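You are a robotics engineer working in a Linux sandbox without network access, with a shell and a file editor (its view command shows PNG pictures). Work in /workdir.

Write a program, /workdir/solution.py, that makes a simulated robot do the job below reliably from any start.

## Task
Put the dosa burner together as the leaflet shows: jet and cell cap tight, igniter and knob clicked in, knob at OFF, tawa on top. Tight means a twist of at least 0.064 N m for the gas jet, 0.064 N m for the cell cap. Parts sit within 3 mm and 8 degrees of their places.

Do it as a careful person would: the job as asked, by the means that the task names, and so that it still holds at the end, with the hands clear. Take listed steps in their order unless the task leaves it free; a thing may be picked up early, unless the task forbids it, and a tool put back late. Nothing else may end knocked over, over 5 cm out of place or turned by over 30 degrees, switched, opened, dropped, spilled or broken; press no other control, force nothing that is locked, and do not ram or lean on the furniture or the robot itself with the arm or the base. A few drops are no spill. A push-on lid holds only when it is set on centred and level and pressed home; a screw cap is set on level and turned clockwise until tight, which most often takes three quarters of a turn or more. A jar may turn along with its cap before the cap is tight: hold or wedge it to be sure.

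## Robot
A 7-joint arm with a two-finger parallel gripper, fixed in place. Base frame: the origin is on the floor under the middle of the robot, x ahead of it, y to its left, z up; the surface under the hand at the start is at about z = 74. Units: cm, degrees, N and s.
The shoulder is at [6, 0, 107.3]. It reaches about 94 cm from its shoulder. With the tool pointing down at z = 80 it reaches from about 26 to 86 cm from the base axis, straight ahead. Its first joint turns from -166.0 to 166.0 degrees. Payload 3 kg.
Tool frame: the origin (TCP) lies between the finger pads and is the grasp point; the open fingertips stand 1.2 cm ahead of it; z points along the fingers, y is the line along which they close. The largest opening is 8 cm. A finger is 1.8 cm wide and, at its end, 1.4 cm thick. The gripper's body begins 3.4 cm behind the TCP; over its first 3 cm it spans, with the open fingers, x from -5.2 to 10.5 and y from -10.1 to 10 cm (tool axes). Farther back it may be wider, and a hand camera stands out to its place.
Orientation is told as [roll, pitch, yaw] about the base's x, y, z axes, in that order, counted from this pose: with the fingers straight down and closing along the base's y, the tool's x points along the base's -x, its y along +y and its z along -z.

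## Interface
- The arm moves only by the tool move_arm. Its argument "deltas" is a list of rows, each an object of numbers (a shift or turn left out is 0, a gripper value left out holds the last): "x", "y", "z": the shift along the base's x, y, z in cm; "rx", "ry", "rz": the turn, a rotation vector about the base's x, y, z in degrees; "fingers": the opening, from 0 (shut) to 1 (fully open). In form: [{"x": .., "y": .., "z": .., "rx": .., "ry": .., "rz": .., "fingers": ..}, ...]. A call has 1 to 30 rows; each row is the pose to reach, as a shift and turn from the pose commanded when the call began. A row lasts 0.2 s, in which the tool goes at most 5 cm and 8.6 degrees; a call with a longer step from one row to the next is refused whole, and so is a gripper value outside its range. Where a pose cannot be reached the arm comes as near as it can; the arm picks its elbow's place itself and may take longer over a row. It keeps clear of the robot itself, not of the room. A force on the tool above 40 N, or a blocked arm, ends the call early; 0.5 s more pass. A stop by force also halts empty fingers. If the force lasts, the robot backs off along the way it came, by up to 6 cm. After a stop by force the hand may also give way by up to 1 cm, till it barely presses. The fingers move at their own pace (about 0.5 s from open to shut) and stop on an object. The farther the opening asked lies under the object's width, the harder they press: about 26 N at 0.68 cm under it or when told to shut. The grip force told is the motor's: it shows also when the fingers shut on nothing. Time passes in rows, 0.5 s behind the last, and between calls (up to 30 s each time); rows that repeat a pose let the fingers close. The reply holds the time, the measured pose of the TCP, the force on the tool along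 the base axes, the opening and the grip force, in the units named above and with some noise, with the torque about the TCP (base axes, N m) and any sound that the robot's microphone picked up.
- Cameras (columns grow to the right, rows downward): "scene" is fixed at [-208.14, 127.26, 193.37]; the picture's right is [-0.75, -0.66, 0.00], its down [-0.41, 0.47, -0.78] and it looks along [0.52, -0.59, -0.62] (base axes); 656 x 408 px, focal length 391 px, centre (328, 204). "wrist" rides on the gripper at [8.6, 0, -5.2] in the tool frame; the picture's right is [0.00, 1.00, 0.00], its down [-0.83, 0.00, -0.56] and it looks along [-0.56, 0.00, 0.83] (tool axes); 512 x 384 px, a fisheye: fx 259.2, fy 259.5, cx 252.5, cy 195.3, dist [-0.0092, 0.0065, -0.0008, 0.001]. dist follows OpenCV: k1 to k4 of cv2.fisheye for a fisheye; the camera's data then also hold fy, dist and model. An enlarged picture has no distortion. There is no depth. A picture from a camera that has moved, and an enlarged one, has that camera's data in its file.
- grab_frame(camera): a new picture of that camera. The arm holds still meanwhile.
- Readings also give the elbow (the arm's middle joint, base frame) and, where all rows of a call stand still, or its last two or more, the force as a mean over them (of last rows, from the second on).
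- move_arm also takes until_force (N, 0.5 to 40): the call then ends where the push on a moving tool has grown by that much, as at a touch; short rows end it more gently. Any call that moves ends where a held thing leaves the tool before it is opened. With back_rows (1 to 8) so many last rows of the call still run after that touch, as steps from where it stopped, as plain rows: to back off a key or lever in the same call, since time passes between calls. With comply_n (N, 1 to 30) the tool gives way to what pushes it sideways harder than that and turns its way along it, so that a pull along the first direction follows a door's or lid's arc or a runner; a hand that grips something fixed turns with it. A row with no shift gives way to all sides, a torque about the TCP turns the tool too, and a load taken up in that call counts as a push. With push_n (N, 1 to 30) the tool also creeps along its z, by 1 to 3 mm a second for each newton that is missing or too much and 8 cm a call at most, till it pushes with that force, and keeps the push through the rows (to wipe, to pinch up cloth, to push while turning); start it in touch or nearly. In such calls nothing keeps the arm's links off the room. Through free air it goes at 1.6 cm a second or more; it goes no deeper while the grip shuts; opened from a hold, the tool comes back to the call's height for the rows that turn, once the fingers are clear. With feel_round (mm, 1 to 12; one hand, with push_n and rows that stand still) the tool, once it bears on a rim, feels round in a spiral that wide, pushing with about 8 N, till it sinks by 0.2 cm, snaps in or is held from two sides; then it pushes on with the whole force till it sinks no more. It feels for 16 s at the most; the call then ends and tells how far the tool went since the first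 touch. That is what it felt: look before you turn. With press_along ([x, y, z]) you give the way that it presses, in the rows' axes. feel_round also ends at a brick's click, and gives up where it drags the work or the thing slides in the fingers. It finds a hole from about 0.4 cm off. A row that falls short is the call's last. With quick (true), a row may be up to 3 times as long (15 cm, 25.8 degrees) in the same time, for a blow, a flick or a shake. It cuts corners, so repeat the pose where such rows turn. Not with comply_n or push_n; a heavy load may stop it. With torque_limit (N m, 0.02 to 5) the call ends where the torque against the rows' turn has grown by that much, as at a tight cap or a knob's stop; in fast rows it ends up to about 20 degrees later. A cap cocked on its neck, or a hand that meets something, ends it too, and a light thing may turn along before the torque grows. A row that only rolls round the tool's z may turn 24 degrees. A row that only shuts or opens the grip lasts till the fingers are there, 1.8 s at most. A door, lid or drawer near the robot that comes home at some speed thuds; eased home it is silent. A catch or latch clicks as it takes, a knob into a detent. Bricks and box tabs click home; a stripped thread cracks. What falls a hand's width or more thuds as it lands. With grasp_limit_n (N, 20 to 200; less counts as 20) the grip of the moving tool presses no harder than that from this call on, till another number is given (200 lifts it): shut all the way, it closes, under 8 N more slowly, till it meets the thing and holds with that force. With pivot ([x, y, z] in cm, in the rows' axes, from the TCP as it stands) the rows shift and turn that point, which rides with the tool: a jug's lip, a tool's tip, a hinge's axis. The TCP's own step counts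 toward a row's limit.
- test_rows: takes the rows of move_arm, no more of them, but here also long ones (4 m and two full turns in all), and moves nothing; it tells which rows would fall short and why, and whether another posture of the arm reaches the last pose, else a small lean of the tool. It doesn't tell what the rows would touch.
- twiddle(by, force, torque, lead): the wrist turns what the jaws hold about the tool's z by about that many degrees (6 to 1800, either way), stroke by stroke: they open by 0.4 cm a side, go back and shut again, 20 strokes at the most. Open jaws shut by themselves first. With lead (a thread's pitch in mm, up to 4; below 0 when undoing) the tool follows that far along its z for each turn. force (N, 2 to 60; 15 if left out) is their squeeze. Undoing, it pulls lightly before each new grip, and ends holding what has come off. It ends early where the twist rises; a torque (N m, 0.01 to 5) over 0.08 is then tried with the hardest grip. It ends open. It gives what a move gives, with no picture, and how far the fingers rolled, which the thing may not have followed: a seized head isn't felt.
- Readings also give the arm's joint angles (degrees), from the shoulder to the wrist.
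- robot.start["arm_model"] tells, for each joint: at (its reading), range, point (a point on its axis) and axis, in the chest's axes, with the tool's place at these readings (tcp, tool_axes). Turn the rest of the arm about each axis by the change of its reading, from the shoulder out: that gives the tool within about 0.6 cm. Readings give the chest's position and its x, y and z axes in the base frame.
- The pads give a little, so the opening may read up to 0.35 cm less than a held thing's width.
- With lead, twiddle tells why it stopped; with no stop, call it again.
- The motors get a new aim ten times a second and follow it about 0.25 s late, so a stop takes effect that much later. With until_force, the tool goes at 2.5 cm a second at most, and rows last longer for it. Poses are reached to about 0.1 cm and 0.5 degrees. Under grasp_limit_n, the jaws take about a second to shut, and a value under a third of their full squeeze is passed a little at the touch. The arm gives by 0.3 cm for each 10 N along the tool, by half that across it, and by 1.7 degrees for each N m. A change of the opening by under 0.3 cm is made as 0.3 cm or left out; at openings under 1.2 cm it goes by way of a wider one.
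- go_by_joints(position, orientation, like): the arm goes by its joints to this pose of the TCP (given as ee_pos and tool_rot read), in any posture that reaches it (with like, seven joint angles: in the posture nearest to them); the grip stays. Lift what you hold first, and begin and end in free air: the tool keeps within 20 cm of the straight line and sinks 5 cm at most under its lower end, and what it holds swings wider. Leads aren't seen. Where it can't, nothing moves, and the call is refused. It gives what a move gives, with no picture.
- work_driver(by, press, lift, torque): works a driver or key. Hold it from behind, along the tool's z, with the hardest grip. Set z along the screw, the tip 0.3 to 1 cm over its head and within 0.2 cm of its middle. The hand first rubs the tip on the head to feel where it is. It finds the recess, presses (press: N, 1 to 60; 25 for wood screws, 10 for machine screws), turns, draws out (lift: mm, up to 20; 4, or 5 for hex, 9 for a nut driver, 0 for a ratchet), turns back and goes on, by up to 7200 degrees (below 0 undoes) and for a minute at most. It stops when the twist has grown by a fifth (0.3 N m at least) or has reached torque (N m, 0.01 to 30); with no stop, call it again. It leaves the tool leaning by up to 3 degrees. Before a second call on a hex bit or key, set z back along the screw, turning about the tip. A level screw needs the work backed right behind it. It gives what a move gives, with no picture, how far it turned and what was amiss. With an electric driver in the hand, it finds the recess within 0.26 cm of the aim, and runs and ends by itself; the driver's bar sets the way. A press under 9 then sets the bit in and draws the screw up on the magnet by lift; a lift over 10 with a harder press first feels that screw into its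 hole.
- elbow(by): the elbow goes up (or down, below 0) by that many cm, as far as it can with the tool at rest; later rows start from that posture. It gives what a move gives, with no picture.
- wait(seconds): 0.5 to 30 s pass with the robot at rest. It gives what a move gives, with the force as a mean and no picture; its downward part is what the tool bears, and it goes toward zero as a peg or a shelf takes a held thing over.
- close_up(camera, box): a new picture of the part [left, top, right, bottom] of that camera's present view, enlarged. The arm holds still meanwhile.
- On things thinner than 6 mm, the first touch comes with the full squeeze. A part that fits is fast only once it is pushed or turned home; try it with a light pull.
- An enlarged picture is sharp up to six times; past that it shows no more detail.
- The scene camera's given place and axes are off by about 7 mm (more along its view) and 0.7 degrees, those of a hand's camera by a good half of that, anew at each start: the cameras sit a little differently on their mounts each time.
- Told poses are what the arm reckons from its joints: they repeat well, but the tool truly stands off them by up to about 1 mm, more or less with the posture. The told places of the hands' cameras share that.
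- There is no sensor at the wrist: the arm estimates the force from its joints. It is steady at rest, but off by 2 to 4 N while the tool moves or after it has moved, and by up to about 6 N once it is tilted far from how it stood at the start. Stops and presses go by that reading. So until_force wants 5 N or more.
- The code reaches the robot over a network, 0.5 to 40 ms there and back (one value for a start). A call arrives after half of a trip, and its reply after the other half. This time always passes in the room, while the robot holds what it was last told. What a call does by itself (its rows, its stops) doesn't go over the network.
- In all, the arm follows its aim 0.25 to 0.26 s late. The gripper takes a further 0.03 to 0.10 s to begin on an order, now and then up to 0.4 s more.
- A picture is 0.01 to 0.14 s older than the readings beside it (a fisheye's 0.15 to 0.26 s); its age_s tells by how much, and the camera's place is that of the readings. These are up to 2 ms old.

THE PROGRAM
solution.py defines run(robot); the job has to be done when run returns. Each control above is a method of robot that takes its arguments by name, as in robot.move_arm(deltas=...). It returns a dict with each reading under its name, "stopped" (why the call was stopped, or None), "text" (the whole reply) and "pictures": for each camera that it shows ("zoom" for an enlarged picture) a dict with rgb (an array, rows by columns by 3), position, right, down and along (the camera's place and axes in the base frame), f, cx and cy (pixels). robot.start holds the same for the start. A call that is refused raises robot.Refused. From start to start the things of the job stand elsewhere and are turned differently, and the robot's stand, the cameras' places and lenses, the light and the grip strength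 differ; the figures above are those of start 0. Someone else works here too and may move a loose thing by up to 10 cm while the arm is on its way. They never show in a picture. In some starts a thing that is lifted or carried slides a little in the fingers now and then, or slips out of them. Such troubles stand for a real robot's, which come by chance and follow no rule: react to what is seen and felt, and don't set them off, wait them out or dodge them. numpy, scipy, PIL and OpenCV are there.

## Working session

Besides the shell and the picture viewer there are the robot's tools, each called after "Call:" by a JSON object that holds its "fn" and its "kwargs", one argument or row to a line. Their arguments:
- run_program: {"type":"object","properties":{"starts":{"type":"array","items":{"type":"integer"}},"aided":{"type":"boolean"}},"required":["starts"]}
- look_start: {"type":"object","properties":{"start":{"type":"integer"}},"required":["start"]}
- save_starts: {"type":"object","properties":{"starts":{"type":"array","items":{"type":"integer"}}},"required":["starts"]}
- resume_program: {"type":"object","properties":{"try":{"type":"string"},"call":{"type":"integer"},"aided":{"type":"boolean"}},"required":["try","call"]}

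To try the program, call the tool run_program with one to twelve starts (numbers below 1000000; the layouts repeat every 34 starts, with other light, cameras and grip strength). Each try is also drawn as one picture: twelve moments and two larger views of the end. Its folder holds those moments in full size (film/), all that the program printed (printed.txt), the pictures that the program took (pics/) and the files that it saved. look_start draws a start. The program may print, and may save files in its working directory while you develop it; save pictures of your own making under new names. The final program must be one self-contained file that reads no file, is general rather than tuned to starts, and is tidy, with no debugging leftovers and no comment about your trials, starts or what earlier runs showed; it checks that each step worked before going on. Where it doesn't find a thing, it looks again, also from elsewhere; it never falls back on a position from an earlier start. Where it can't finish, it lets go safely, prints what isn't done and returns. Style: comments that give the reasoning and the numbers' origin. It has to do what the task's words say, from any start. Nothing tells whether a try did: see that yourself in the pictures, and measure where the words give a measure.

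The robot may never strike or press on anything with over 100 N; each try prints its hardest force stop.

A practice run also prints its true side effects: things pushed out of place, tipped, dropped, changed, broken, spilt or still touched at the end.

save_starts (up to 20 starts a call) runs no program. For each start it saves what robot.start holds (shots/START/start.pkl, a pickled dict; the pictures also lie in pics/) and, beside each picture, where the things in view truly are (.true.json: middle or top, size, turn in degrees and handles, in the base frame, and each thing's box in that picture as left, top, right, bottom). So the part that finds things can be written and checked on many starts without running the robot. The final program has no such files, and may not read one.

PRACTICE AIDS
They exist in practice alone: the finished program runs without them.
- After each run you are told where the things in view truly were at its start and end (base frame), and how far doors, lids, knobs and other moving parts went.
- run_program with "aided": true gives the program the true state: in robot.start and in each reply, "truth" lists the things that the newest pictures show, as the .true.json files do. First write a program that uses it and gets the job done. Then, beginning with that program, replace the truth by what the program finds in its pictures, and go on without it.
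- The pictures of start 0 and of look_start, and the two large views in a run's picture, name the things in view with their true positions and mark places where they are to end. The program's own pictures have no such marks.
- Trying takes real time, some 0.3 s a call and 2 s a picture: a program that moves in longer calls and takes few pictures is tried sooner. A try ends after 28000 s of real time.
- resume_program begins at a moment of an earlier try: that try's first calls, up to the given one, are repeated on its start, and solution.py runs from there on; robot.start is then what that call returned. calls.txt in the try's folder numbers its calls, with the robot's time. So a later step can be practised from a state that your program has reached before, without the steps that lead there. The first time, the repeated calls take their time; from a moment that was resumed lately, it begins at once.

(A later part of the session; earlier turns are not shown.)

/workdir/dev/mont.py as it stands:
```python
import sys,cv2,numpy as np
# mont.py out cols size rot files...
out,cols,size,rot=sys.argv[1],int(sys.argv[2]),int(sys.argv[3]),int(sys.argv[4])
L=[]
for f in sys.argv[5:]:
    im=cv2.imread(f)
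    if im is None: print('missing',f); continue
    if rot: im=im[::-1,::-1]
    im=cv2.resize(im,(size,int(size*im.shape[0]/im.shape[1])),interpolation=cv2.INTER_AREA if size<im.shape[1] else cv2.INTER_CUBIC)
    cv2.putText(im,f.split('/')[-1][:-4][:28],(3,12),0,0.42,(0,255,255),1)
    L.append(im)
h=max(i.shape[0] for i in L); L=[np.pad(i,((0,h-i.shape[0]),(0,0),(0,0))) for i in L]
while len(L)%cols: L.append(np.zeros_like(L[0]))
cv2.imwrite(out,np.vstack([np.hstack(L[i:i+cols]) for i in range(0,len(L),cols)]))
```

```bash
cd /workdir && cut -c1-230 runs/036_start82/trace.txt | head -90; ls runs/036_start82 | grep jpg | head -60 | tr '\n' ' '
```

```text
34 body True (array([51.84, 42.66, 81.25]), -46.3) [ 0.21  0.08  0.33 -0.39  0.25 -0.51] [ 0.02 -0.  ]
41 survey ring[-20.  -9.] cap[ 21. -15.] knob[ 38. -17.] cup[-19.  -0.] top[-20. -17.] jet[-27.   1.] igniter[-21.   8.] pan[-38. -15.] tawa[29.  5.] stand[-38.   7.] cell[38. -9.] MISSING set() boards [29.15 -2.24] -1.8 [-29.48  
48 exam igniter [-21.1    7.86  -5.59] tilt 90.2 yaw 24.2 m 0.65 w 6.3 T [-22.6   7.2  -6.2] 90 26 twist 2 cpu 1 
      holder igniter [-19.36   8.73  -6.25]
55 exam jet [-27.16   0.84  -6.26] tilt 0.8 yaw 46.3 m 0.38 w 4.1 T [-27.    0.9  -6.2] 0 -3 twist 2 cpu 4 
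      grasp 1.5 (0, 0) askew [0. 0. 0.] twist 22 lean 0 open 2.9 cost 0.0 room 0.71 sunk 0.00 seat cpu 0
58 look2 jet [-0.01 -0.01 -0.  ] m 0.27
68 inhand jet  [-0.01 -0.   -0.08] [-0.01  1.67 -0.  ] m 0.30 w 1.48
72   lower True [0.04 0.06 2.25] tilt 0.4 yaw -0.0 twist -1 lean 2
      73 twiddle 130.0 84.91 the grip shut on nothing thud, thud, thud, thud
      74 twiddle 0.0 84.95 the jaws are shut, and hold nothing 
75 !!!! jet: it does not get tight
84 exam jet [-0.24 -0.15  1.52] tilt 1.0 yaw 0.0 m 0.11 w 0.9 T [ 25.3 -98.9 -81.6] 90 129 twist 3 cpu 3 SEATED
84 LOST jet [-0.06 -0.04  1.56]
87 spots jet 0.13[-22.2 -10.7  -5.5]90 0.07[-21.4  -8.9  -4.7]180 0.05[-22.3  -7.3  -4.7]180 0.00[-15.7  21.9  -7.2]0 T [ 25.3 -98.9 -81.6] 90 129 cpu 1
94 exam jet [-21.3   -9.38  -4.48] tilt 66.1 yaw 1.0 m 0.29 w 2.3 T [ 25.3 -98.9 -81.6] 90 129 twist 3 cpu 2 
      grasp 1.5 (45, 0) askew [0. 0. 0.] twist 69 lean 21 open 2.9 cost 0.0 room 0.27 sunk 0.00 SPOT cpu 1
114 look2 jet [0.01 0.04 0.02] m 0.41
121 !!!! jet: the fingers shut to 0.0 cm, not 1.5
131 exam jet [-22.34  -8.29  -3.97] tilt 118.5 yaw 161.5 m 0.29 w 2.5 T [ 25.3 -98.9 -81.6] 90 129 twist 3 cpu 4 
      blocker ring cpu 0
150 exam ring [-19.85  -9.1   -6.23] tilt 0.4 yaw 166.3 m 0.38 w 4.7 T [-19.8  -9.1  -6.2] 0 -2 twist 3 cpu 9 
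159 look2 ring [-0.01  0.    0.02] m 0.46
170   lower True [-26.67   2.46  -6.23] tilt 0.4 yaw -44.0 twist 69 lean 0
173 CLEARED ring [-26.67   2.46  -6.23] tilt 0.4 yaw -44.0
181 exam jet [-22.39 -10.35  -2.77] tilt 115.3 yaw -175.7 m 0.05 w 0.3 T [ 25.3 -98.9 -81.6] 90 129 twist 3 cpu 5 
181 LOST jet [-22.34  -8.29  -3.97]
184 spots jet 0.06[-30.1   3.   -5.5]90 0.06[-29.1   4.7  -4.7]180 0.01[ 4.9 -4.8  0. ]0 0.01[-46.4  -1.2  -7.2]0 T [ 25.3 -98.9 -81.6] 90 129 cpu 1
191 exam jet [-28.94   3.84  -3.83] tilt 111.9 yaw 142.6 m 0.32 w 3.0 T [ 25.3 -98.9 -81.6] 90 129 twist -43 cpu 5 
      grasp 1.5 (120, 180) askew [0. 0. 0.] twist 30 lean 8 open 2.9 cost 0.0 room 0.13 sunk 0.00 SPOT cpu 1
205 look2 jet [-0.43 -0.18  0.1 ] m 0.29
207   lower True tips -4.47 twist 32 lean 9
213 !!!! jet: the fingers shut to 0.0 cm, not 1.5
223 exam jet [-29.38   2.37  -4.02] tilt 114.5 yaw -177.6 m 0.38 w 3.5 T [ 25.3 -98.9 -81.6] 90 129 twist 3 cpu 5 
      blocker ring cpu 0
237 exam ring [-26.73   2.44  -6.26] tilt 1.0 yaw -73.8 m 0.39 w 4.8 T [-26.6   2.4  -6.2] 0 147 twist 46 cpu 13 
248 look2 ring [-0.01 -0.01  0.  ] m 0.32
258   lower True [-24.09  -9.67  -6.27] tilt 0.3 yaw -148.6 twist 1 lean 0
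261 CLEARED ring [-24.09  -9.67  -6.27] tilt 0.3 yaw -148.6
269 exam jet [-30.79   2.37  -3.7 ] tilt 16.3 yaw 166.3 m 0.05 w 0.4 T [ 25.3 -98.9 -81.6] 90 129 twist 2 cpu 5 
269 LOST jet [-29.38   2.37  -4.02]
272 spots jet 0.05[-24.1  -7.5  -5.5]90 0.02[-23.2  21.8  -5.7]180 0.01[-2.7  4.5  0.8]90 0.01[-2.5  2.7  0. ]0 T [ 25.3 -98.9 -81.6] 90 129 cpu 1
279 exam jet [-25.93  -7.53  -4.78] tilt 99.1 yaw 133.6 m 0.46 w 3.1 T [ 25.3 -98.9 -81.6] 90 129 twist 89 cpu 5 
      grasp 1.6 (9, 0) askew [ 8.  0. -1.] twist -71 lean 9 open 2.3 cost 1.8 room 0.09 sunk 0.00 SPOT cpu 23
289 look2 jet [ 0.01 -0.    0.01] m 0.27
291   lower True tips -4.65 twist -70 lean 9
291 !!!! jet: a finger met something on its way down
301 exam jet [-25.02  -8.3   -4.99] tilt 64.3 yaw -56.7 m 0.37 w 2.8 T [ 25.3 -98.9 -81.6] 90 129 twist 3 cpu 4 
      grasp 1.5 (45, 0) askew [0. 0. 0.] twist 9 lean 19 open 2.9 cost 0.0 room -0.13 sunk 0.00 SPOT cpu 1
316 look2 jet [-0.01 -0.    0.01] m 0.43
318   lower True tips -4.52 twist 9 lean 20
324 !!!! jet: the fingers shut to 0.0 cm, not 1.5
334 exam jet [-25.38  -9.36  -3.97] tilt 77.9 yaw -29.3 m 0.31 w 2.8 T [ 25.3 -98.9 -81.6] 90 129 twist -42 cpu 5 
      grasp 1.5 (60, 0) askew [3. 0. 1.] twist 35 lean 18 open 2.9 cost 0.4 room 0.38 sunk 0.00 SPOT cpu 11
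374 look2 jet [-0.08 -0.11  0.01] m 0.17
381 !!!! jet: the fingers shut to 0.0 cm, not 1.5
391 exam jet [-25.66  -7.7   -3.95] tilt 112.7 yaw 122.7 m 0.34 w 2.7 T [ 25.3 -98.9 -81.6] 90 129 twist 3 cpu 4 
      grasp 1.5 (120, 0) askew [0. 0. 0.] twist 188 lean 7 open 2.9 cost 0.0 room 0.04 sunk 0.00 SPOT cpu 1
415 look2 jet [-0.09 -0.05 -0.01] m 0.21
422 !!!! jet: the fingers shut to 0.0 cm, not 1.5
433 exam jet [-24.88  -8.52  -4.82] tilt 63.9 yaw -58.9 m 0.33 w 2.7 T [ 25.3 -98.9 -81.6] 90 129 twist 3 cpu 5 
      blocker ring cpu 1
452 exam ring [-24.    -9.81  -6.24] tilt 1.1 yaw -73.7 m 0.37 w 4.6 T [-23.9  -9.8  -6.2] 0 81 twist 3 cpu 13 
461 look2 ring [0.01 0.   0.04] m 0.31
471   lower True [-26.69   2.51  -6.08] tilt 0.1 yaw 1.1 twist 79 lean 0
474 CLEARED ring [-26.69   2.51  -6.08] tilt 0.1 yaw 1.1
482 exam jet [-25.04  -7.8   -3.11] tilt 117.0 yaw -173.8 m 0.05 w 0.3 T [ 25.3 -98.9 -81.6] 90 129 twist 3 cpu 4 
482 LOST jet [-24.88  -8.52  -4.82]
485 spots jet 0.10[-23.9   3.8  -5.5]90 0.05[-29.5   3.1  -4.7]180 0.04[-28.8   5.7  -5.5]90 0.02[ 3.2 -2.7  0.8]90 T [ 25.3 -98.9 -81.6] 90 129 cpu 1
492 exam jet [-24.3    3.89  -4.28] tilt 44.3 yaw 45.3 m 0.28 w 2.5 T [ 25.3 -98.9 -81.6] 90 129 twist 46 cpu 4 
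      grasp 1.5 (45, 180) askew [0. 0. 0.] twist -68 lean 1 open 2.9 cost 0.0 room 0.56 sunk 0.00 SPOT cpu 1
512 look2 jet [ 0.04 -0.02  0.01] m 0.08
512 !!!! jet: it is no longer where it was
521 exam jet [-23.89   1.69  -4.34] tilt 60.3 yaw -13.4 m 0.33 w 2.7 T [ 25.3 -98.9 -81.6] 90 129 twist 2 cpu 4 
      grasp 1.5 (45, 0) askew [0. 0. 0.] twist 56 lean 15 open 2.9 cost 0.0 room 0.16 sunk 0.00 SPOT cpu 1
539 look2 jet [-0.33  0.05 -0.06] m 0.38
546 !!!! jet: the fingers shut to 0.0 cm, not 1.5
556 exam jet [-25.09   0.36  -4.91] tilt 57.0 yaw -54.1 m 0.38 w 2.7 T [ 25.3 -98.9 -81.6] 90 129 twist 2 cpu 4 
      blocker ring cpu 0
569 exam ring [-26.67   2.51  -6.24] tilt 0.6 yaw 166.3 m 0.37 w 4.6 T [-26.6   2.6  -6.2] 0 156 twist 2 cpu 12 
583 look2 ring [-0.    0.    0.06] m 0.32
593   lower True [-25.67 -12.51  -6.27] tilt 0.6 yaw 151.4 twist 55 lean 1
596 CLEARED ring [-25.67 -12.51  -6.27] tilt 0.6 yaw 151.4
604 exam jet [-24.33   1.27  -3.06] tilt 114.6 yaw 145.3 m 0.06 w 0.4 T [ 25.3 -98.9 -81.6] 90 129 twist 2 cpu 4 
604 LOST jet [-25.09   0.36  -4.91]
607 spots jet 0.16[-25.3 -14.2  -5.5]90 0.10[-24.9 -14.1  -5.5]90 0.08[-26.8 -11.5  -5.5]90 0.00[-0.2  4.1  0.7]90 T [ 25.3 -98.9 -81.6] 90 129 cpu 1
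614 exam jet [-26.8  -15.18  -4.05] tilt 92.5 yaw -114.7 m 0.27 w 2.3 T [ 25.3 -98.9 -81.6] 90 129 twist 3 cpu 2 
614 LOST jet [-25.35 -14.23  -5.49]
621 exam jet [-25.29 -15.16  -4.86] tilt 56.1 yaw -83.1 m 0.35 w 2.8 T [ 25.3 -98.9 -81.6] 90 129 twist 3 cpu 2 
      grasp 1.5 (45, 0) askew [0. 0. 0.] twist -20 lean 11 open 2.9 cost 0.0 room -0.07 sunk 0.00 SPOT cpu 1
d038_over_all.jpg d041_over_all.jpg d048_exam_igniter.jpg d055_exam_jet.jpg d058_look2_jet.jpg d068_in_jet.jpg d084_exam_jet.jpg d087_over_all.jpg d094_exam_jet.jpg d114_look2_jet.jpg d131_exam_jet.jpg d150_exam_ring.jpg d159_look2_ring.jpg d181_exam_jet.jpg d184_over_all.jpg d191_exam_jet.jpg d205_look2_jet.jpg d223_exam_jet.jpg d237_exam_ring.jpg d248_look2_ring.jpg d269_exam_jet.jpg d272_over_all.jpg d279_exam_jet.jpg d289_look2_jet.jpg d301_exam_jet.jpg d316_look2_jet.jpg d334_exam_jet.jpg d374_look2_jet.jpg d391_exam_jet.jpg d415_look2_jet.jpg d433_exam_jet.jpg d452_exam_ring.jpg d461_look2_ring.jpg d482_exam_jet.jpg d485_over_all.jpg d492_exam_jet.jpg d512_look2_jet.jpg d521_exam_jet.jpg d539_look2_jet.jpg d556_exam_jet.jpg d569_exam_ring.jpg d583_look2_ring.jpg d604_exam_jet.jpg d607_over_all.jpg d614_exam_jet.jpg d621_exam_jet.jpg d642_look2_jet.jpg d660_exam_jet.jpg d714_look2_jet.jpg d726_exam_jet.jpg d768_look2_jet.jpg 
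```

```bash
cd /workdir && sed -n 58,76p runs/036_start82/log.txt | cut -c1-520; grep -h "lower True.*\[-\?0\.[0-9]* *-\?0\.[0-9]* *[12]\.[0-9]*\]" runs/036_*/trace.txt | cut -c1-100 | head -40; cat dev/src/25_parts.py
```

```text
58 close_up   {'camera': 'wrist', 'box': [216, 185, 302, 270]} =>  
59 move_arm 2 {'x': 0.02, 'y': -0.01, 'z': -1.03, 'rx': 0.4, 'ry': 0.09, 'rz': -0.16}  => time: 95.0 | ee_pos: [33.64, 62.97, 78.8] | tool_rot: [0.0, -0.1, 88.8] | contact_force: [-0.8, -0.7, -0.4] | width: 2.84 [57.9, 46.9, 9.5, 92.6, -10.6, 41.3, -16.4]
60 move_arm 5 {'z': -2.32} {'until_force': 6.0} => time: 96.6 | ee_pos: [33.69, 62.92, 76.43] | tool_rot: [0.0, -0.1, 88.8] | contact_force: [-0.1, -0.3, 1.2] | width: 2.84 [58.1, 49.7, 9.2, 91.5, -11.0, 39.5, -16.2]
61 wait   {'seconds': 0.5} => time: 97.6 | ee_pos: [33.7, 62.92, 76.46] | tool_rot: [0.0, -0.1, 88.8] | contact_force: [-0.2, -0.1, 1.3] | mean force: [-0.23, -0.09, 1.23] | width: 2.84 [58.1, 49.7, 9.2, 91.6, -11.0, 39.5, -16.2]
62 move_arm 3 {'x': -0.01, 'y': -0.05, 'z': -0.01, 'rx': -0.1, 'rz': -0.16}  => time: 98.7 | ee_pos: [33.7, 62.92, 76.45] | tool_rot: [0.0, -0.1, 88.3] | contact_force: [-0.2, -0.2, 1.1] | mean force: [-0.2, -0.17, 1.12] | width: 2.84 [58.2, 49.7, 9.1, 91.6, -10.9, 39.5, -15.8]
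63 move_arm 3 {'fingers': 0.0}  => time: 100.1 | ee_pos: [33.69, 62.85, 76.43] | tool_rot: [0.0, -0.1, 88.3] | contact_force: [-0.3, 0.0, 0.6] | mean force: [-0.22, 0.0, 0.76] | width: 1.48 [58.2, 49.6, 9.1, 91.7, -10.9, 39.4, -15.8]
64 wait   {'seconds': 0.5} => time: 101.1 | ee_pos: [33.69, 62.85, 76.43] | tool_rot: [0.0, -0.1, 88.3] | contact_force: [-0.4, 0.1, 0.7] | mean force: [-0.33, 0.09, 0.67] | width: 1.48 [58.2, 49.6, 9.1, 91.7, -10.9, 39.4, -15.8]
65 move_arm 3 {'z': 2.0}  => time: 102.2 | ee_pos: [33.67, 62.83, 78.43] | tool_rot: [0.0, -0.1, 88.3] | contact_force: [-1.2, 0.0, 0.6] | width: 1.48 [57.8, 47.2, 9.5, 92.8, -10.7, 40.9, -15.9]
66 move_arm 18 {'x': 18.18, 'y': -20.18, 'z': 7.69, 'rz': -46.34}  => time: 106.4 | ee_pos: [51.87, 42.72, 86.15] | tool_rot: [-0.2, -0.1, 42.3] | contact_force: [-0.4, -0.6, 0.2] | width: 1.48 [44.1, 29.4, -1.2, 110.2, 0.5, 40.2, 0.4]
67 wait   {'seconds': 0.5} => time: 107.4 | ee_pos: [51.86, 42.73, 86.14] | tool_rot: [-0.2, -0.1, 42.3] | contact_force: [-0.4, -0.5, -0.2] | mean force: [-0.5, -0.42, -0.09] | width: 1.48 [44.1, 29.4, -1.2, 110.3, 0.5, 40.2, 0.4]
68 close_up   {'camera': 'wrist', 'box': [203, 213, 321, 330]} =>  
69 move_arm 2 {'x': 0.03, 'y': -0.01, 'z': -0.78, 'rx': 1.2, 'ry': -1.03}  => time: 108.6 | ee_pos: [51.86, 42.66, 85.41] | tool_rot: [0.3, -1.6, 42.3] | contact_force: [-0.1, 0.1, -0.6] | width: 1.48 [43.6, 29.7, -0.7, 111.7, 1.2, 37.0, -0.3]
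70 wait   {'seconds': 0.5} => time: 109.6 | ee_pos: [51.87, 42.64, 85.4] | tool_rot: [0.3, -1.6, 42.3] | contact_force: [-0.1, 0.2, -0.5] | mean force: [-0.09, 0.02, -0.52] | width: 1.48 [43.6, 29.7, -0.8, 111.6, 1.2, 37.1, -0.3]
71 move_arm 3 {'x': 0.02, 'y': 0.08, 'z': -0.04, 'rx': -0.18, 'ry': -0.26, 'rz': -0.01}  => time: 110.7 | ee_pos: [51.95, 42.76, 85.3] | tool_rot: [-0.4, -1.7, 42.3] | contact_force: [-0.6, 0.1, -0.5] | mean force: [-0.53, 0.22, -0.46] | width: 1.48 [44.2, 30.0, -1.2, 111.4, 0.4, 36.9, 0.5]
72 move_arm 7 {'z': -1.09} {'until_force': 6.0} => time: 112.5 | ee_pos: [51.95, 42.73, 84.87] | tool_rot: [-0.4, -1.7, 42.3] | contact_force: [-0.7, 0.9, 0.4] | width: 1.48 | stopped in row 6: the force on the tool changed by as much as was asked; the commanded pose now lies on the row's line, as far along as the tool got [44.1, 30.4, -1.2, 111.4, 0.3, 36.5, 0.5]
73 twiddle   {'by': 360, 'force': 15, 'torque': 0.1, 'lead': 1.0} => time: 130.4 | ee_pos: [51.9, 42.78, 84.91] | tool_rot: [-1.6, -1.1, 92.1] | contact_force: [-0.6, 0.1, -0.3] | mean force: [-3.17, -0.97, 1.76] | width: 0.0 | heard: thud, thud, thud, thud | fingers rolled: 130.0 | strokes: 2 | stopped: the grip shut on nothing [31.9, 30.9, 11.4, 111.5, -10.1, 36.6, -42.4]
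74 twiddle   {'by': 360, 'force': 15, 'torque': 0.1, 'lead': 1.0} => time: 132.4 | ee_pos: [51.9, 42.77, 84.95] | tool_rot: [-1.6, -1.1, 92.1] | contact_force: [-0.6, -0.1, -0.2] | mean force: [-0.7, 0.11, -0.29] | width: 0.0 | fingers rolled: 0.0 | strokes: 0 | stopped: the jaws are shut, and hold nothing [31.9, 30.8, 11.4, 111.5, -10.1, 36.6, -42.4]
75 move_arm 7 {'z': 6.0, 'fingers': 0.36}  => time: 134.4 | ee_pos: [51.89, 42.78, 90.98] | tool_rot: [-1.6, -1.1, 92.1] | contact_force: [-0.8, 0.9, -0.1] | width: 2.9 [30.7, 24.5, 13.0, 111.2, -8.2, 43.1, -43.7]
76 wait   {'seconds': 0.5} => time: 135.4 | ee_pos: [51.89, 42.8, 90.97] | tool_rot: [-1.6, -1.1, 92.1] | contact_force: [-0.9, 0.8, -0.1] | mean force: [-0.79, 0.81, -0.16] | width: 2.9 [30.7, 24.6, 13.0, 111.2, -8.2, 43.1, -43.7]
72   lower True [0.06 0.01 2.11] tilt 0.1 yaw -30.1 twist 3 lean 1
267   lower True [-0.07 -0.03  2.44] tilt 0.3 yaw 7.5 twist 3 lean 0
298   lower True [-0.01  0.02  2.48] tilt 0.2 yaw -120.2 twist 3 lean 0
167   lower True [-0.01 -0.05  1.83] tilt 0.2 yaw -29.7 twist 2 lean 1
73   lower True [0.   0.09 2.19] tilt 0.1 yaw -67.6 twist -3 lean 1
299   lower True [-0.02  0.09  2.45] tilt 0.3 yaw -142.5 twist 1 lean 1
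72   lower True [0.04 0.06 2.25] tilt 0.4 yaw -0.0 twist -1 lean 2
111   lower True [0.07 0.01 2.13] tilt 0.3 yaw -45.1 twist 3 lean 1
287   lower True [0.   0.09 2.45] tilt 0.1 yaw 120.2 twist -1 lean 0
114   lower True [-0.08  0.    2.19] tilt 0.2 yaw -37.6 twist 1 lean 1
286   lower True [0.04 0.09 2.47] tilt 0.2 yaw -7.5 twist 4 lean 0
270   lower True [-0.03 -0.03  2.44] tilt 0.1 yaw -15.0 twist -1 lean 1
72   lower True [-0.02 -0.01  1.81] tilt 0.2 yaw 135.0 twist -4 lean 1
304   lower True [-0.03  0.05  2.47] tilt 0.1 yaw 112.5 twist 1 lean 0
330   lower True [-0.01 -0.02  2.44] tilt 0.1 yaw -7.8 twist 2 lean 0

# Sizes in cm, measured on enlarged side and top views. Each part has its origin in the middle
# of its foot and z up. The body's origin is on its top sheet under the burner's axis, with
# y towards the igniter's socket.
TABLE_Z, BOARD_Z, SHEET_Z = 74.0, 75.0, 81.25
SOCKET_XY, TUBE_XY, STEM_XY = (0.0, 4.25), (-7.2, -12.33), (7.2, -12.33)
MARKS = np.array([(*xy, 0) for xy in (SOCKET_XY, TUBE_XY, STEM_XY)])
SHEET_X, SHEET_FRONT, SHEET_BACK, CORNER = 12.0, -16.0, 10.95, 2.5       # the last is a radius

BOSS = [Lathe([(0, 0), (2.45, 0), (2.45, 0.4), (2.3, 0.56), (1.2, 0.56), (1.2, 1.39), (1.05, 1.56),
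               (0.3, 1.56), (0.3, 2.1), (0.2, 2.24), (0, 2.24)])]
SOCKET = [Placed(Lathe([(0, 0), (0.69, 0), (0.69, 0.95), (0.39, 1.0), (0.33, 0.92), (0.33, 0.05), (0, 0.05)],
                       plain=(5,)), Pose((*SOCKET_XY, 0)))]
TUBE = [Placed(Lathe([(0.75, 0), (1.05, 0), (1.05, 0.65), (0.81, 0.69), (0.75, 0.58)], plain=(0,)),
               Pose((*TUBE_XY, 0)))]
STEM = [Placed(Lathe([(0, 0), (0.8, 0), (0.8, 0.13), (0.3, 0.17), (0.3, 0.86), (0.2, 0.98), (0, 0.98)]),
               Pose((*STEM_XY, 0)))]
CASE = [Block((-SHEET_X, SHEET_FRONT, TABLE_Z - SHEET_Z), (SHEET_X, SHEET_BACK, -0.15), plain=True)]
SHEET = [Line([(x, SHEET_FRONT + CORNER, -0.1), (x, SHEET_BACK - CORNER, -0.1)]) for x in (-SHEET_X, SHEET_X)] + \
        [Line([(CORNER - SHEET_X, y, -0.1), (SHEET_X - CORNER, y, -0.1)]) for y in (SHEET_FRONT, SHEET_BACK)]
HANDLE = Pose((14.2, 0, 2.1), turn("y", 81.5))

SHAPES = {
    "jet": [Lathe([(0, 0.9), (0.33, 0.9), (0.38, 0), (0.78, 0.02), (0.78, 1.26), (0.63, 1.26), (0.35, 1.5), (0, 1.57)],
                  plain=(1, 6))],
    "pan": [Lathe([(2.5, 0), (7.8, 0), (7.8, 0.6), (7.43, 0.57), (7.4, 0.3), (2.87, 0.3), (2.85, 1.33), (2.5, 1.31)]),
            loop(dots(0.83, 0.3, 24) + (*SOCKET_XY, 0))],
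    "igniter": [Lathe([(0, 0), (0.21, 0), (0.29, 0.1), (0.29, 0.9), (0.6, 0.9), (0.6, 2.65), (0.45, 2.8), (0.11, 2.8),
                       (0.11, 3.4), (0, 3.4)])],
    "cup": [Lathe([(1.26, 0), (2.0, 0.08), (2.0, 1.5), (2.9, 1.5), (2.9, 2.6), (2.23, 2.56), (2.2, 1.9),
                   (1.27, 1.86)])],
    "ring": [Lathe([(1.48, 0.05), (2.0, 0), (2.15, 0.78), (2.95, 0.78), (2.95, 1.68), (1.53, 1.69)])],
    "top": [Lathe([(0, 0), (1.45, 0), (1.45, 0.6), (2.1, 0.6), (2.1, 1.3), (1.2, 1.5), (0, 1.6)], plain=(5,))],
    "cell": [Lathe([(0, 0), (0.7, 0), (0.7, 3.6), (0.7, 4.85), (0.26, 4.9), (0.26, 5.0), (0, 5.0)], plain=(4,))],
    "cap": [Lathe([(0, 1.5), (1.1, 1.5), (1.12, 0), (1.43, 0.03), (1.41, 1.78), (0, 1.78)], plain=(1,))],
    "knob": [Lathe([(0, 0), (1.78, 0), (1.79, 0.85), (1.68, 0.9), (0, 0.9)]),
             Block((-0.56, -1.66, 1.0), (0.56, 1.66, 2.42)),
             Placed(rectangle(0.1, 0.56), Pose((0, 0.91, 2.51)))],
    "stand": [Lathe([(8.1, 0), (8.8, 0), (8.8, 0.7), (8.1, 0.7)])] +
             [Placed(Block(low, high), level((0, 0, 0), yaw)) for yaw in (45, 135, 225, 315)
              for low, high in (((3.65, -0.3, 4.7), (8.8, 0.3, 5.95)), ((8.1, -0.33, 0.7), (8.8, 0.33, 4.7)))],
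    "tawa": [Lathe([(0, 0), (6, 0), (11.5, 0.85), (0, 0.85)], plain=(1,)),
             Placed(Lathe([(0, 0), (1.05, 0), (1.22, 1.2), (1.25, 9.3), (0.8, 10.7), (0, 10.7)], plain=(2, 3)), HANDLE),
             Block((11.5, -1.1, 1.0), (14.2, 1.1, 1.5), plain=True)],
}

SKINS = {name: skin_of(shape) for name, shape in SHAPES.items()}
BODY = BOSS + SOCKET + TUBE + STEM
# The parts are laid out on a board to either side of the body: about which x, and its half sizes.
BOARDS = ((30, (12.5, 19.5)), (-30, (14.3, 18.4)))
LEAFLET_Y = 25.0        # it stands behind the body and the right board
# The wooden holders that are fixed to the boards for the two long parts.
HOLDERS = {"igniter": [Lathe([(0.33, 0), (1.0, 0), (1.0, 1.2), (0.33, 1.2)], plain=(0,))],
           "cell": [Lathe([(0.75, 0), (1.25, 0), (1.25, 1.2), (0.75, 1.2)], plain=(0,))]}


# A colour is log(red / green), log(blue / green) and log brightness against mid grey, then the
# spread of the first two and of the last. They are measured with the steel sheet taken as neutral.
BRASS, RED, BLUE = (0.18, -0.65, 0.05, 0.13, 0.5), (0.7, 0, 0.1, 0.28, 0.7), (-0.12, 0.4, -0.6, 0.2, 0.5)
WHITE, ZINC, DARK = (0.02, -0.02, 0.45, 0.1, 0.45), (0.02, -0.02, 0, 0.06, 0.4), (0, 0.03, -0.35, 0.06, 0.4)
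ENAMEL, IRON, BLACK = (-0.05, 0.02, -0.35, 0.05, 0.5), (0.05, 0, -0.4, 0.05, 0.4), (0.03, -0.01, -0.8, 0.09, 0.4)
TEAK, STEEL, MARK = (0.36, -0.22, -0.1, 0.08, 0.5), (0, 0, 0.25, 0.08, 0.35), (0, 0, 0.2, 0.12, 0.6)
WOOD, CLOTH = (0.21, -0.25, 0, 0.08, 0.6), (-0.13, -0.07, 0, 0.06, 0.6)

# Points inside each part, which from any side show its colour.
PAINT = {
    "jet": [(BRASS, dots(0.4, 0.7))],
    "pan": [(ENAMEL, np.r_[dots(3.4, 0.2), dots(6.5, 0.2)])],
    "igniter": [(WHITE, np.r_[dots(0.2, 1.4, 4), dots(0.2, 2.3, 4)])],
    "cup": [(ZINC, np.r_[dots(2.55, 2.2), dots(1.65, 1.2)])],
    "ring": [(BRASS, dots(2.2, 1.3))],
    "top": [(DARK, np.r_[dots(0.5, 1.0), dots(1.6, 1.0)])],
    "cell": [(BLUE, np.r_[dots(0.3, 0.7, 4), dots(0.3, 1.3, 4)])],
    "cap": [(RED, dots(0.9, 1.0))],
    "knob": [(BLACK, np.r_[dots(1.3, 0.5), [(0, -0.7, 2.5), (0, -1.2, 2.5)]]),
             (MARK, np.array([(0, 0.7, 2.5), (0, 1.2, 2.5)]))],
    "stand": [(BLACK, np.r_[dots(8.45, 0.35, 24), dots(6, 5.4, 8)[1::2], dots(4.5, 5.4, 8)[1::2]])],
    "tawa": [(IRON, np.r_[dots(5, 0.6), dots(10, 0.8)]), (TEAK, HANDLE([(0, 0, z) for z in (2, 4, 6, 8)])),
             (IRON, np.array([(12.2, 0, 1.3), (12.8, 0, 1.3), (13.4, 0, 1.3)]))],
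}
# From above each part is a patch of its first colour: inner radius, outer radius, height.
PATCH = {"jet": (0, 0.7, 0.7), "pan": (3, 7.5, 0.3), "igniter": (0, 0.6, 0.8), "cup": (1.5, 2.8, 2.2),
         "ring": (1.7, 2.8, 1.3), "top": (0, 2.0, 1.0), "cell": (0, 0.6, 1.6), "cap": (0, 1.3, 1.2),
         "knob": (0, 1.7, 1.0), "stand": (8.1, 8.8, 0.35), "tawa": (0, 11, 0.8)}
# Parts that are not round: after how many degrees they look the same, and a fine enough search step.
PERIOD = {"pan": (360, 5), "knob": (360, 12), "stand": (90, 2.5), "tawa": (360, 3)}
LONG = ("igniter", "cell")          # they stand only in a holder
WIDE = ("pan", "stand", "tawa")     # too wide to tumble over in a short fall


class Seat(NamedTuple):
    """Where a part belongs, in the body's frame. Heights are those of its foot above the sheet."""
    xy: tuple
    home: float         # when it is fully home
    entry: float        # when it first meets what takes it
    let_go: float       # when it is in far enough to be let go
    yaw: float = 0.0


# In the leaflet's order. The heights come from the sizes above and from touching down on each seat.
# The knob's mark is its y, and OFF is printed on the body's y side of the stem. The leaflet's view
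# from above has the tawa's handle 39 degrees off the body's x.
SEATS = {"jet": Seat((0, 0), 1.56, 2.24, 2.15), "pan": Seat((0, 0), 0, 1.0, 0.05),
         "igniter": Seat(SOCKET_XY, 0.05, 1.0, 0.4), "cup": Seat((0, 0), 0.55, 1.56, 0.6),
         "ring": Seat((0, 0), 2.45, 3.15, 2.5), "top": Seat((0, 0), 3.55, 4.15, 3.75),
         "cell": Seat(TUBE_XY, -3.65, 0.7, -2.4), "cap": Seat(TUBE_XY, 0, 0.7, 0.5),
         "knob": Seat(STEM_XY, 0.17, 1.0, 0.3), "stand": Seat((0, 0), 0, 0.6, 0.05),
         "tawa": Seat((0, 0), 5.95, 5.95, 6.0, -39)}
PITCH_MM = {"jet": 1.0, "cap": 1.5}     # the screwed parts and how far they sink in a turn
CLICKED = {"igniter": (2.8, 0.6), "knob": (2.45, 0.0)}     # height of the face to press, finger opening for it

# How each upright part is held: the fingertips' height above its foot, and the opening when shut on it.
# The heights leave the fingers just clear of what is round the seat.
HOLDS = {"jet": (0.25, 1.5), "pan": (0.45, 5.67), "igniter": (1.3, 1.08), "cup": (1.4, 5.74), "ring": (0.65, 5.81),
         "top": (0.5, 4.09), "cell": (3.4, 1.33), "cap": (0.4, 2.73), "knob": (1.35, 1.15), "stand": (3.85, 0.59),
         "tawa": (0.15, 2.2)}
KNOB_BASE = (0.12, 3.55)        # a knob that has fallen over is taken by its round base, not by its bar
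# With the hand at 45 degrees to a slim part, the pads touch it well above their lowest corner.
SIDE_TIPS = {"jet": 0.12, "igniter": 1.0, "cell": 2.45}


def middle_of(name):
    """The point of a part's axis halfway up its turned solid."""
    return UP * SHAPES[name][0].outline[:, 1].max() / 2


def radius_of(name):
    return SHAPES[name][0].outline[:, 0].max()


def waist_of(name):
    """The height of the middle of a part's widest band."""
    r, z = SHAPES[name][0].outline.T
    band = z[r > r.max() - 0.1]
    return (band.min() + band.max()) / 2


def skin(name, pose):
    return pose(SKINS[name])


def ground_under(name, pose):
    """The spot under a part's middle at the height of its lowest point."""
    return np.r_[pose(middle_of(name))[:2], skin(name, pose)[:, 2].min()]


def stood(name, pose, spot):
    """The part, turned as in the pose, resting on a spot."""
    return pose.moved(spot - ground_under(name, pose))


def tipped(tilt, yaw):
    """Tipped so that the foot points along yaw."""
    return Pose(R=turn("z", yaw) @ turn("y", -tilt))


def foot_bearing(pose):
    return bearing(-pose.R[:, 2])
```

```bash
cd /workdir && cd runs/036_start77 && python3 ../../dev/mont.py ../../dev/m.png 4 480 0 d041_over_all.jpg d051_exam_igniter.jpg d056_look2_igniter.jpg d069_exam_igniter.jpg d075_look2_igniter.jpg d092_exam_igniter.jpg d142_exam_igniter.jpg ../036_start82/d068_in_jet.jpg; sed -n 52,84p log.txt | cut -c1-330
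```

```text
52 move_arm 2 {'z': 0.86}  => time: 89.8 | ee_pos: [46.65, 68.33, 85.14] | tool_rot: [0.2, -14.9, 57.1] | contact_force: [-2.5, -1.4, 0.4] | width: 8.0 [61.9, 53.1, -3.5, 74.5, 3.8, 37.6, 0.3]
53 move_arm 20 {'x': 1.92, 'y': -0.06, 'rx': -22.42, 'ry': -20.86, 'rz': 114.85, 'fingers': 0.36}  => time: 94.3 | ee_pos: [48.58, 68.23, 85.22] | tool_rot: [-7.5, 9.7, 174.5] | contact_force: [-1.3, -0.3, -0.3] | width: 2.84 [50.6, 58.2, 13.0, 64.5, -21.6, 48.5, -105.6]
54 move_arm 14 {'x': 1.0, 'y': -0.03, 'z': -5.69, 'rx': -14.64, 'ry': -6.06, 'rz': 60.28, 'fingers': 0.36}  => time: 97.6 | ee_pos: [49.62, 68.3, 79.63] | tool_rot: [8.0, 8.8, -122.3] | contact_force: [1.0, -0.7, 0.6] | width: 2.84 [48.1, 69.2, 19.9, 53.5, -33.0, 53.4, -164.3]
55 wait   {'seconds': 0.5} => time: 98.6 | ee_pos: [49.6, 68.26, 79.45] | tool_rot: [7.9, 8.7, -122.3] | contact_force: [1.3, 0.2, 0.6] | mean force: [1.14, 0.22, 0.57] | width: 2.84 [48.1, 69.3, 19.9, 53.5, -33.0, 53.4, -164.3]
56 close_up   {'camera': 'wrist', 'box': [188, 194, 297, 303]} =>  
57 move_arm 4 {'x': -0.16, 'y': -0.18, 'z': -0.59, 'rx': 4.13, 'ry': -4.71, 'rz': -2.44}  => time: 100.2 | ee_pos: [49.39, 68.05, 78.94] | tool_rot: [9.6, 14.9, -124.4] | contact_force: [1.3, -1.6, 1.4] | width: 2.84 [48.2, 65.1, 16.7, 63.3, -37.1, 42.7, -155.4]
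58 move_arm 4 {'z': -1.96} {'until_force': 6.0} => time: 101.8 | ee_pos: [49.39, 68.1, 77.47] | tool_rot: [9.6, 14.8, -124.4] | contact_force: [1.3, -0.6, 0.4] | width: 2.84 | stopped in row 4: the force on the tool changed by as much as was asked; the commanded pose now lies on the row's line, as far along as the tool got [48.5
59 wait   {'seconds': 0.5} => time: 102.8 | ee_pos: [49.39, 68.09, 77.48] | tool_rot: [9.6, 14.8, -124.4] | contact_force: [1.0, -1.0, 0.1] | mean force: [1.06, -0.86, 0.26] | width: 2.84 [48.5, 67.0, 16.5, 61.9, -37.3, 42.2, -155.3]
60 move_arm 2 {'z': 4.0}  => time: 103.7 | ee_pos: [49.38, 68.06, 81.47] | tool_rot: [9.5, 14.8, -124.4] | contact_force: [0.7, -0.9, 0.1] | width: 2.84 [47.5, 62.2, 17.6, 65.1, -36.7, 44.1, -155.7]
61 move_arm 2 {'z': 4.53}  => time: 104.7 | ee_pos: [49.38, 68.0, 85.95] | tool_rot: [9.6, 14.8, -124.4] | contact_force: [0.3, -1.7, -0.1] | width: 2.84 [46.6, 57.5, 19.0, 67.1, -35.8, 47.0, -156.7]
62 move_arm 20 {'x': 1.17, 'y': -1.77, 'z': 1.91, 'rx': 18.86, 'ry': 15.57, 'rz': -109.55, 'fingers': 1.0}  => time: 109.2 | ee_pos: [50.5, 66.29, 87.91] | tool_rot: [-6.2, 0.8, 122.3] | contact_force: [-0.4, 0.5, -0.4] | width: 8.0 [52.1, 57.8, 8.1, 58.7, -11.8, 58.9, -60.5]
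63 move_arm 13 {'x': 0.68, 'y': -1.03, 'z': 1.11, 'rx': 1.23, 'ry': 6.71, 'rz': -64.95, 'fingers': 1.0}  => time: 112.3 | ee_pos: [51.28, 65.28, 89.01] | tool_rot: [-0.2, -0.2, 57.5] | contact_force: [-1.1, -0.6, 0.8] | width: 8.0 [55.1, 61.4, 0.5, 48.8, -0.6, 69.6, -2.0]
64 wait   {'seconds': 0.5} => time: 113.3 | ee_pos: [51.28, 65.28, 89.01] | tool_rot: [-0.2, -0.2, 57.5] | contact_force: [-1.0, -0.5, 0.8] | mean force: [-1.03, -0.6, 0.82] | width: 8.0 [55.1, 61.4, 0.5, 48.8, -0.6, 69.6, -2.0]
65 close_up   {'camera': 'wrist', 'box': [249, 121, 331, 202]} =>  
66 move_arm 2 {'x': -5.09, 'y': 3.23, 'z': 0.03, 'rx': -0.06, 'ry': 0.28, 'rz': -0.06, 'fingers': 1.0}  => time: 114.3 | ee_pos: [46.17, 68.45, 89.11] | tool_rot: [0.2, -0.1, 57.3] | contact_force: [-0.7, -2.0, 0.0] | width: 8.0 [59.0, 61.1, 1.2, 49.2, -0.8, 69.6, 2.5]
67 wait   {'seconds': 0.5} => time: 115.3 | ee_pos: [46.14, 68.49, 89.07] | tool_rot: [0.4, -0.1, 57.4] | contact_force: [-0.8, -1.1, -0.5] | mean force: [-0.81, -1.06, -0.4] | width: 8.0 [58.9, 61.2, 1.2, 49.0, -0.8, 69.7, 2.4]
68 close_up   {'camera': 'wrist', 'box': [173, 121, 254, 203]} =>  
69 grab_frame   {'camera': 'wrist'} =>  
70 test_rows 5 {'x': 3.17, 'y': -0.63, 'z': -12.73, 'rx': -4.99, 'ry': -6.21, 'rz': 74.11}  => every row is in reach 
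71 test_rows 5 {'x': 3.17, 'y': -0.63, 'z': -12.73, 'rx': -4.99, 'ry': -6.21, 'rz': 74.11}  => every row is in reach 
72 test_rows 5 {'x': 3.17, 'y': -0.63, 'z': -12.73, 'rx': -4.99, 'ry': -6.21, 'rz': 74.11}  => every row is in reach 
73 move_arm 16 {'x': 3.17, 'y': -0.63, 'z': -9.7, 'rx': -4.99, 'ry': -6.21, 'rz': 74.11, 'fingers': 0.59}  => time: 121.7 | ee_pos: [49.39, 67.86, 79.39] | tool_rot: [-5.2, 5.1, 131.3] | contact_force: [-0.3, -3.0, -0.2] | width: 4.7 [54.9, 71.6, 8.0, 45.6, -16.1, 60.3, -66.7]
74 wait   {'seconds': 0.5} => time: 122.7 | ee_pos: [49.35, 67.86, 79.37] | tool_rot: [-5.2, 5.1, 131.4] | contact_force: [0.5, -1.9, -0.5] | mean force: [0.35, -1.98, -0.46] | width: 4.7 [55.0, 71.6, 8.0, 45.6, -16.1, 60.3, -66.6]
75 close_up   {'camera': 'wrist', 'box': [197, 182, 318, 303]} =>  
76 move_arm 2 {'x': -0.07, 'y': -0.04, 'z': -0.64, 'rx': -0.03, 'ry': 0.21, 'rz': 0.01}  => time: 123.8 | ee_pos: [49.31, 67.81, 78.75] | tool_rot: [-5.2, 5.1, 131.3] | contact_force: [-1.4, -0.3, 0.9] | width: 4.7 [55.0, 72.1, 8.0, 45.6, -16.1, 59.8, -66.5]
77 move_arm 5 {'z': -2.03} {'until_force': 6.0} => time: 125.3 | ee_pos: [49.26, 67.82, 76.69] | tool_rot: [-5.1, 5.1, 131.4] | contact_force: [1.0, 0.1, 1.7] | width: 4.7 [55.3, 75.3, 7.8, 42.7, -16.2, 59.5, -66.6]
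78 wait   {'seconds': 0.5} => time: 126.3 | ee_pos: [49.26, 67.81, 76.68] | tool_rot: [-5.2, 5.1, 131.3] | contact_force: [1.0, 0.0, 1.7] | mean force: [0.97, 0.0, 1.7] | width: 4.7 [55.2, 75.2, 7.8, 42.9, -16.2, 59.3, -66.6]
79 move_arm 3 {'x': 0.02, 'y': 0.01, 'z': 0.02, 'rx': -0.03, 'ry': 0.21, 'rz': 0.11}  => time: 127.5 | ee_pos: [49.26, 67.81, 76.68] | tool_rot: [-5.2, 5.1, 131.3] | contact_force: [1.0, 0.0, 1.6] | mean force: [0.99, -0.03, 1.67] | width: 4.7 [55.2, 75.2, 7.8, 42.9, -16.2, 59.3, -66.6]
80 move_arm 3 {'fingers': 0.0}  => time: 128.8 | ee_pos: [49.26, 67.82, 76.72] | tool_rot: [-4.7, 5.0, 131.4] | contact_force: [0.1, -0.3, 1.3] | mean force: [0.46, -0.29, 1.27] | width: 0.0 [55.2, 75.8, 8.0, 41.6, -15.9, 60.3, -67.0]
81 wait   {'seconds': 0.5} => time: 129.8 | ee_pos: [49.26, 67.82, 76.72] | tool_rot: [-4.7, 5.0, 131.4] | contact_force: [0.1, -0.3, 1.4] | mean force: [0.11, -0.36, 1.37] | width: 0.0 [55.2, 75.8, 8.0, 41.6, -15.9, 60.3, -67.0]
82 move_arm 3 {'fingers': 0.59}  => time: 131.1 | ee_pos: [49.26, 67.82, 76.72] | tool_rot: [-4.7, 5.0, 131.4] | contact_force: [0.1, -0.3, 1.4] | mean force: [0.09, -0.35, 1.37] | width: 4.65 [55.2, 75.8, 8.0, 41.6, -15.9, 60.3, -67.0]
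83 wait   {'seconds': 0.5} => time: 132.2 | ee_pos: [49.26, 67.82, 76.72] | tool_rot: [-4.7, 5.0, 131.4] | contact_force: [0.1, -0.3, 1.4] | mean force: [0.09, -0.35, 1.39] | width: 4.65 [55.2, 75.8, 8.0, 41.6, -15.9, 60.3, -67.0]
84 move_arm 2 {'x': -0.23, 'y': -0.35, 'z': 4.0}  => time: 133.2 | ee_pos: [49.09, 67.46, 80.69] | tool_rot: [-4.8, 4.9, 131.4] | contact_force: [-0.3, -0.1, -1.3] | width: 4.65 [54.3, 68.1, 8.5, 50.1, -16.1, 59.7, -66.4]
```

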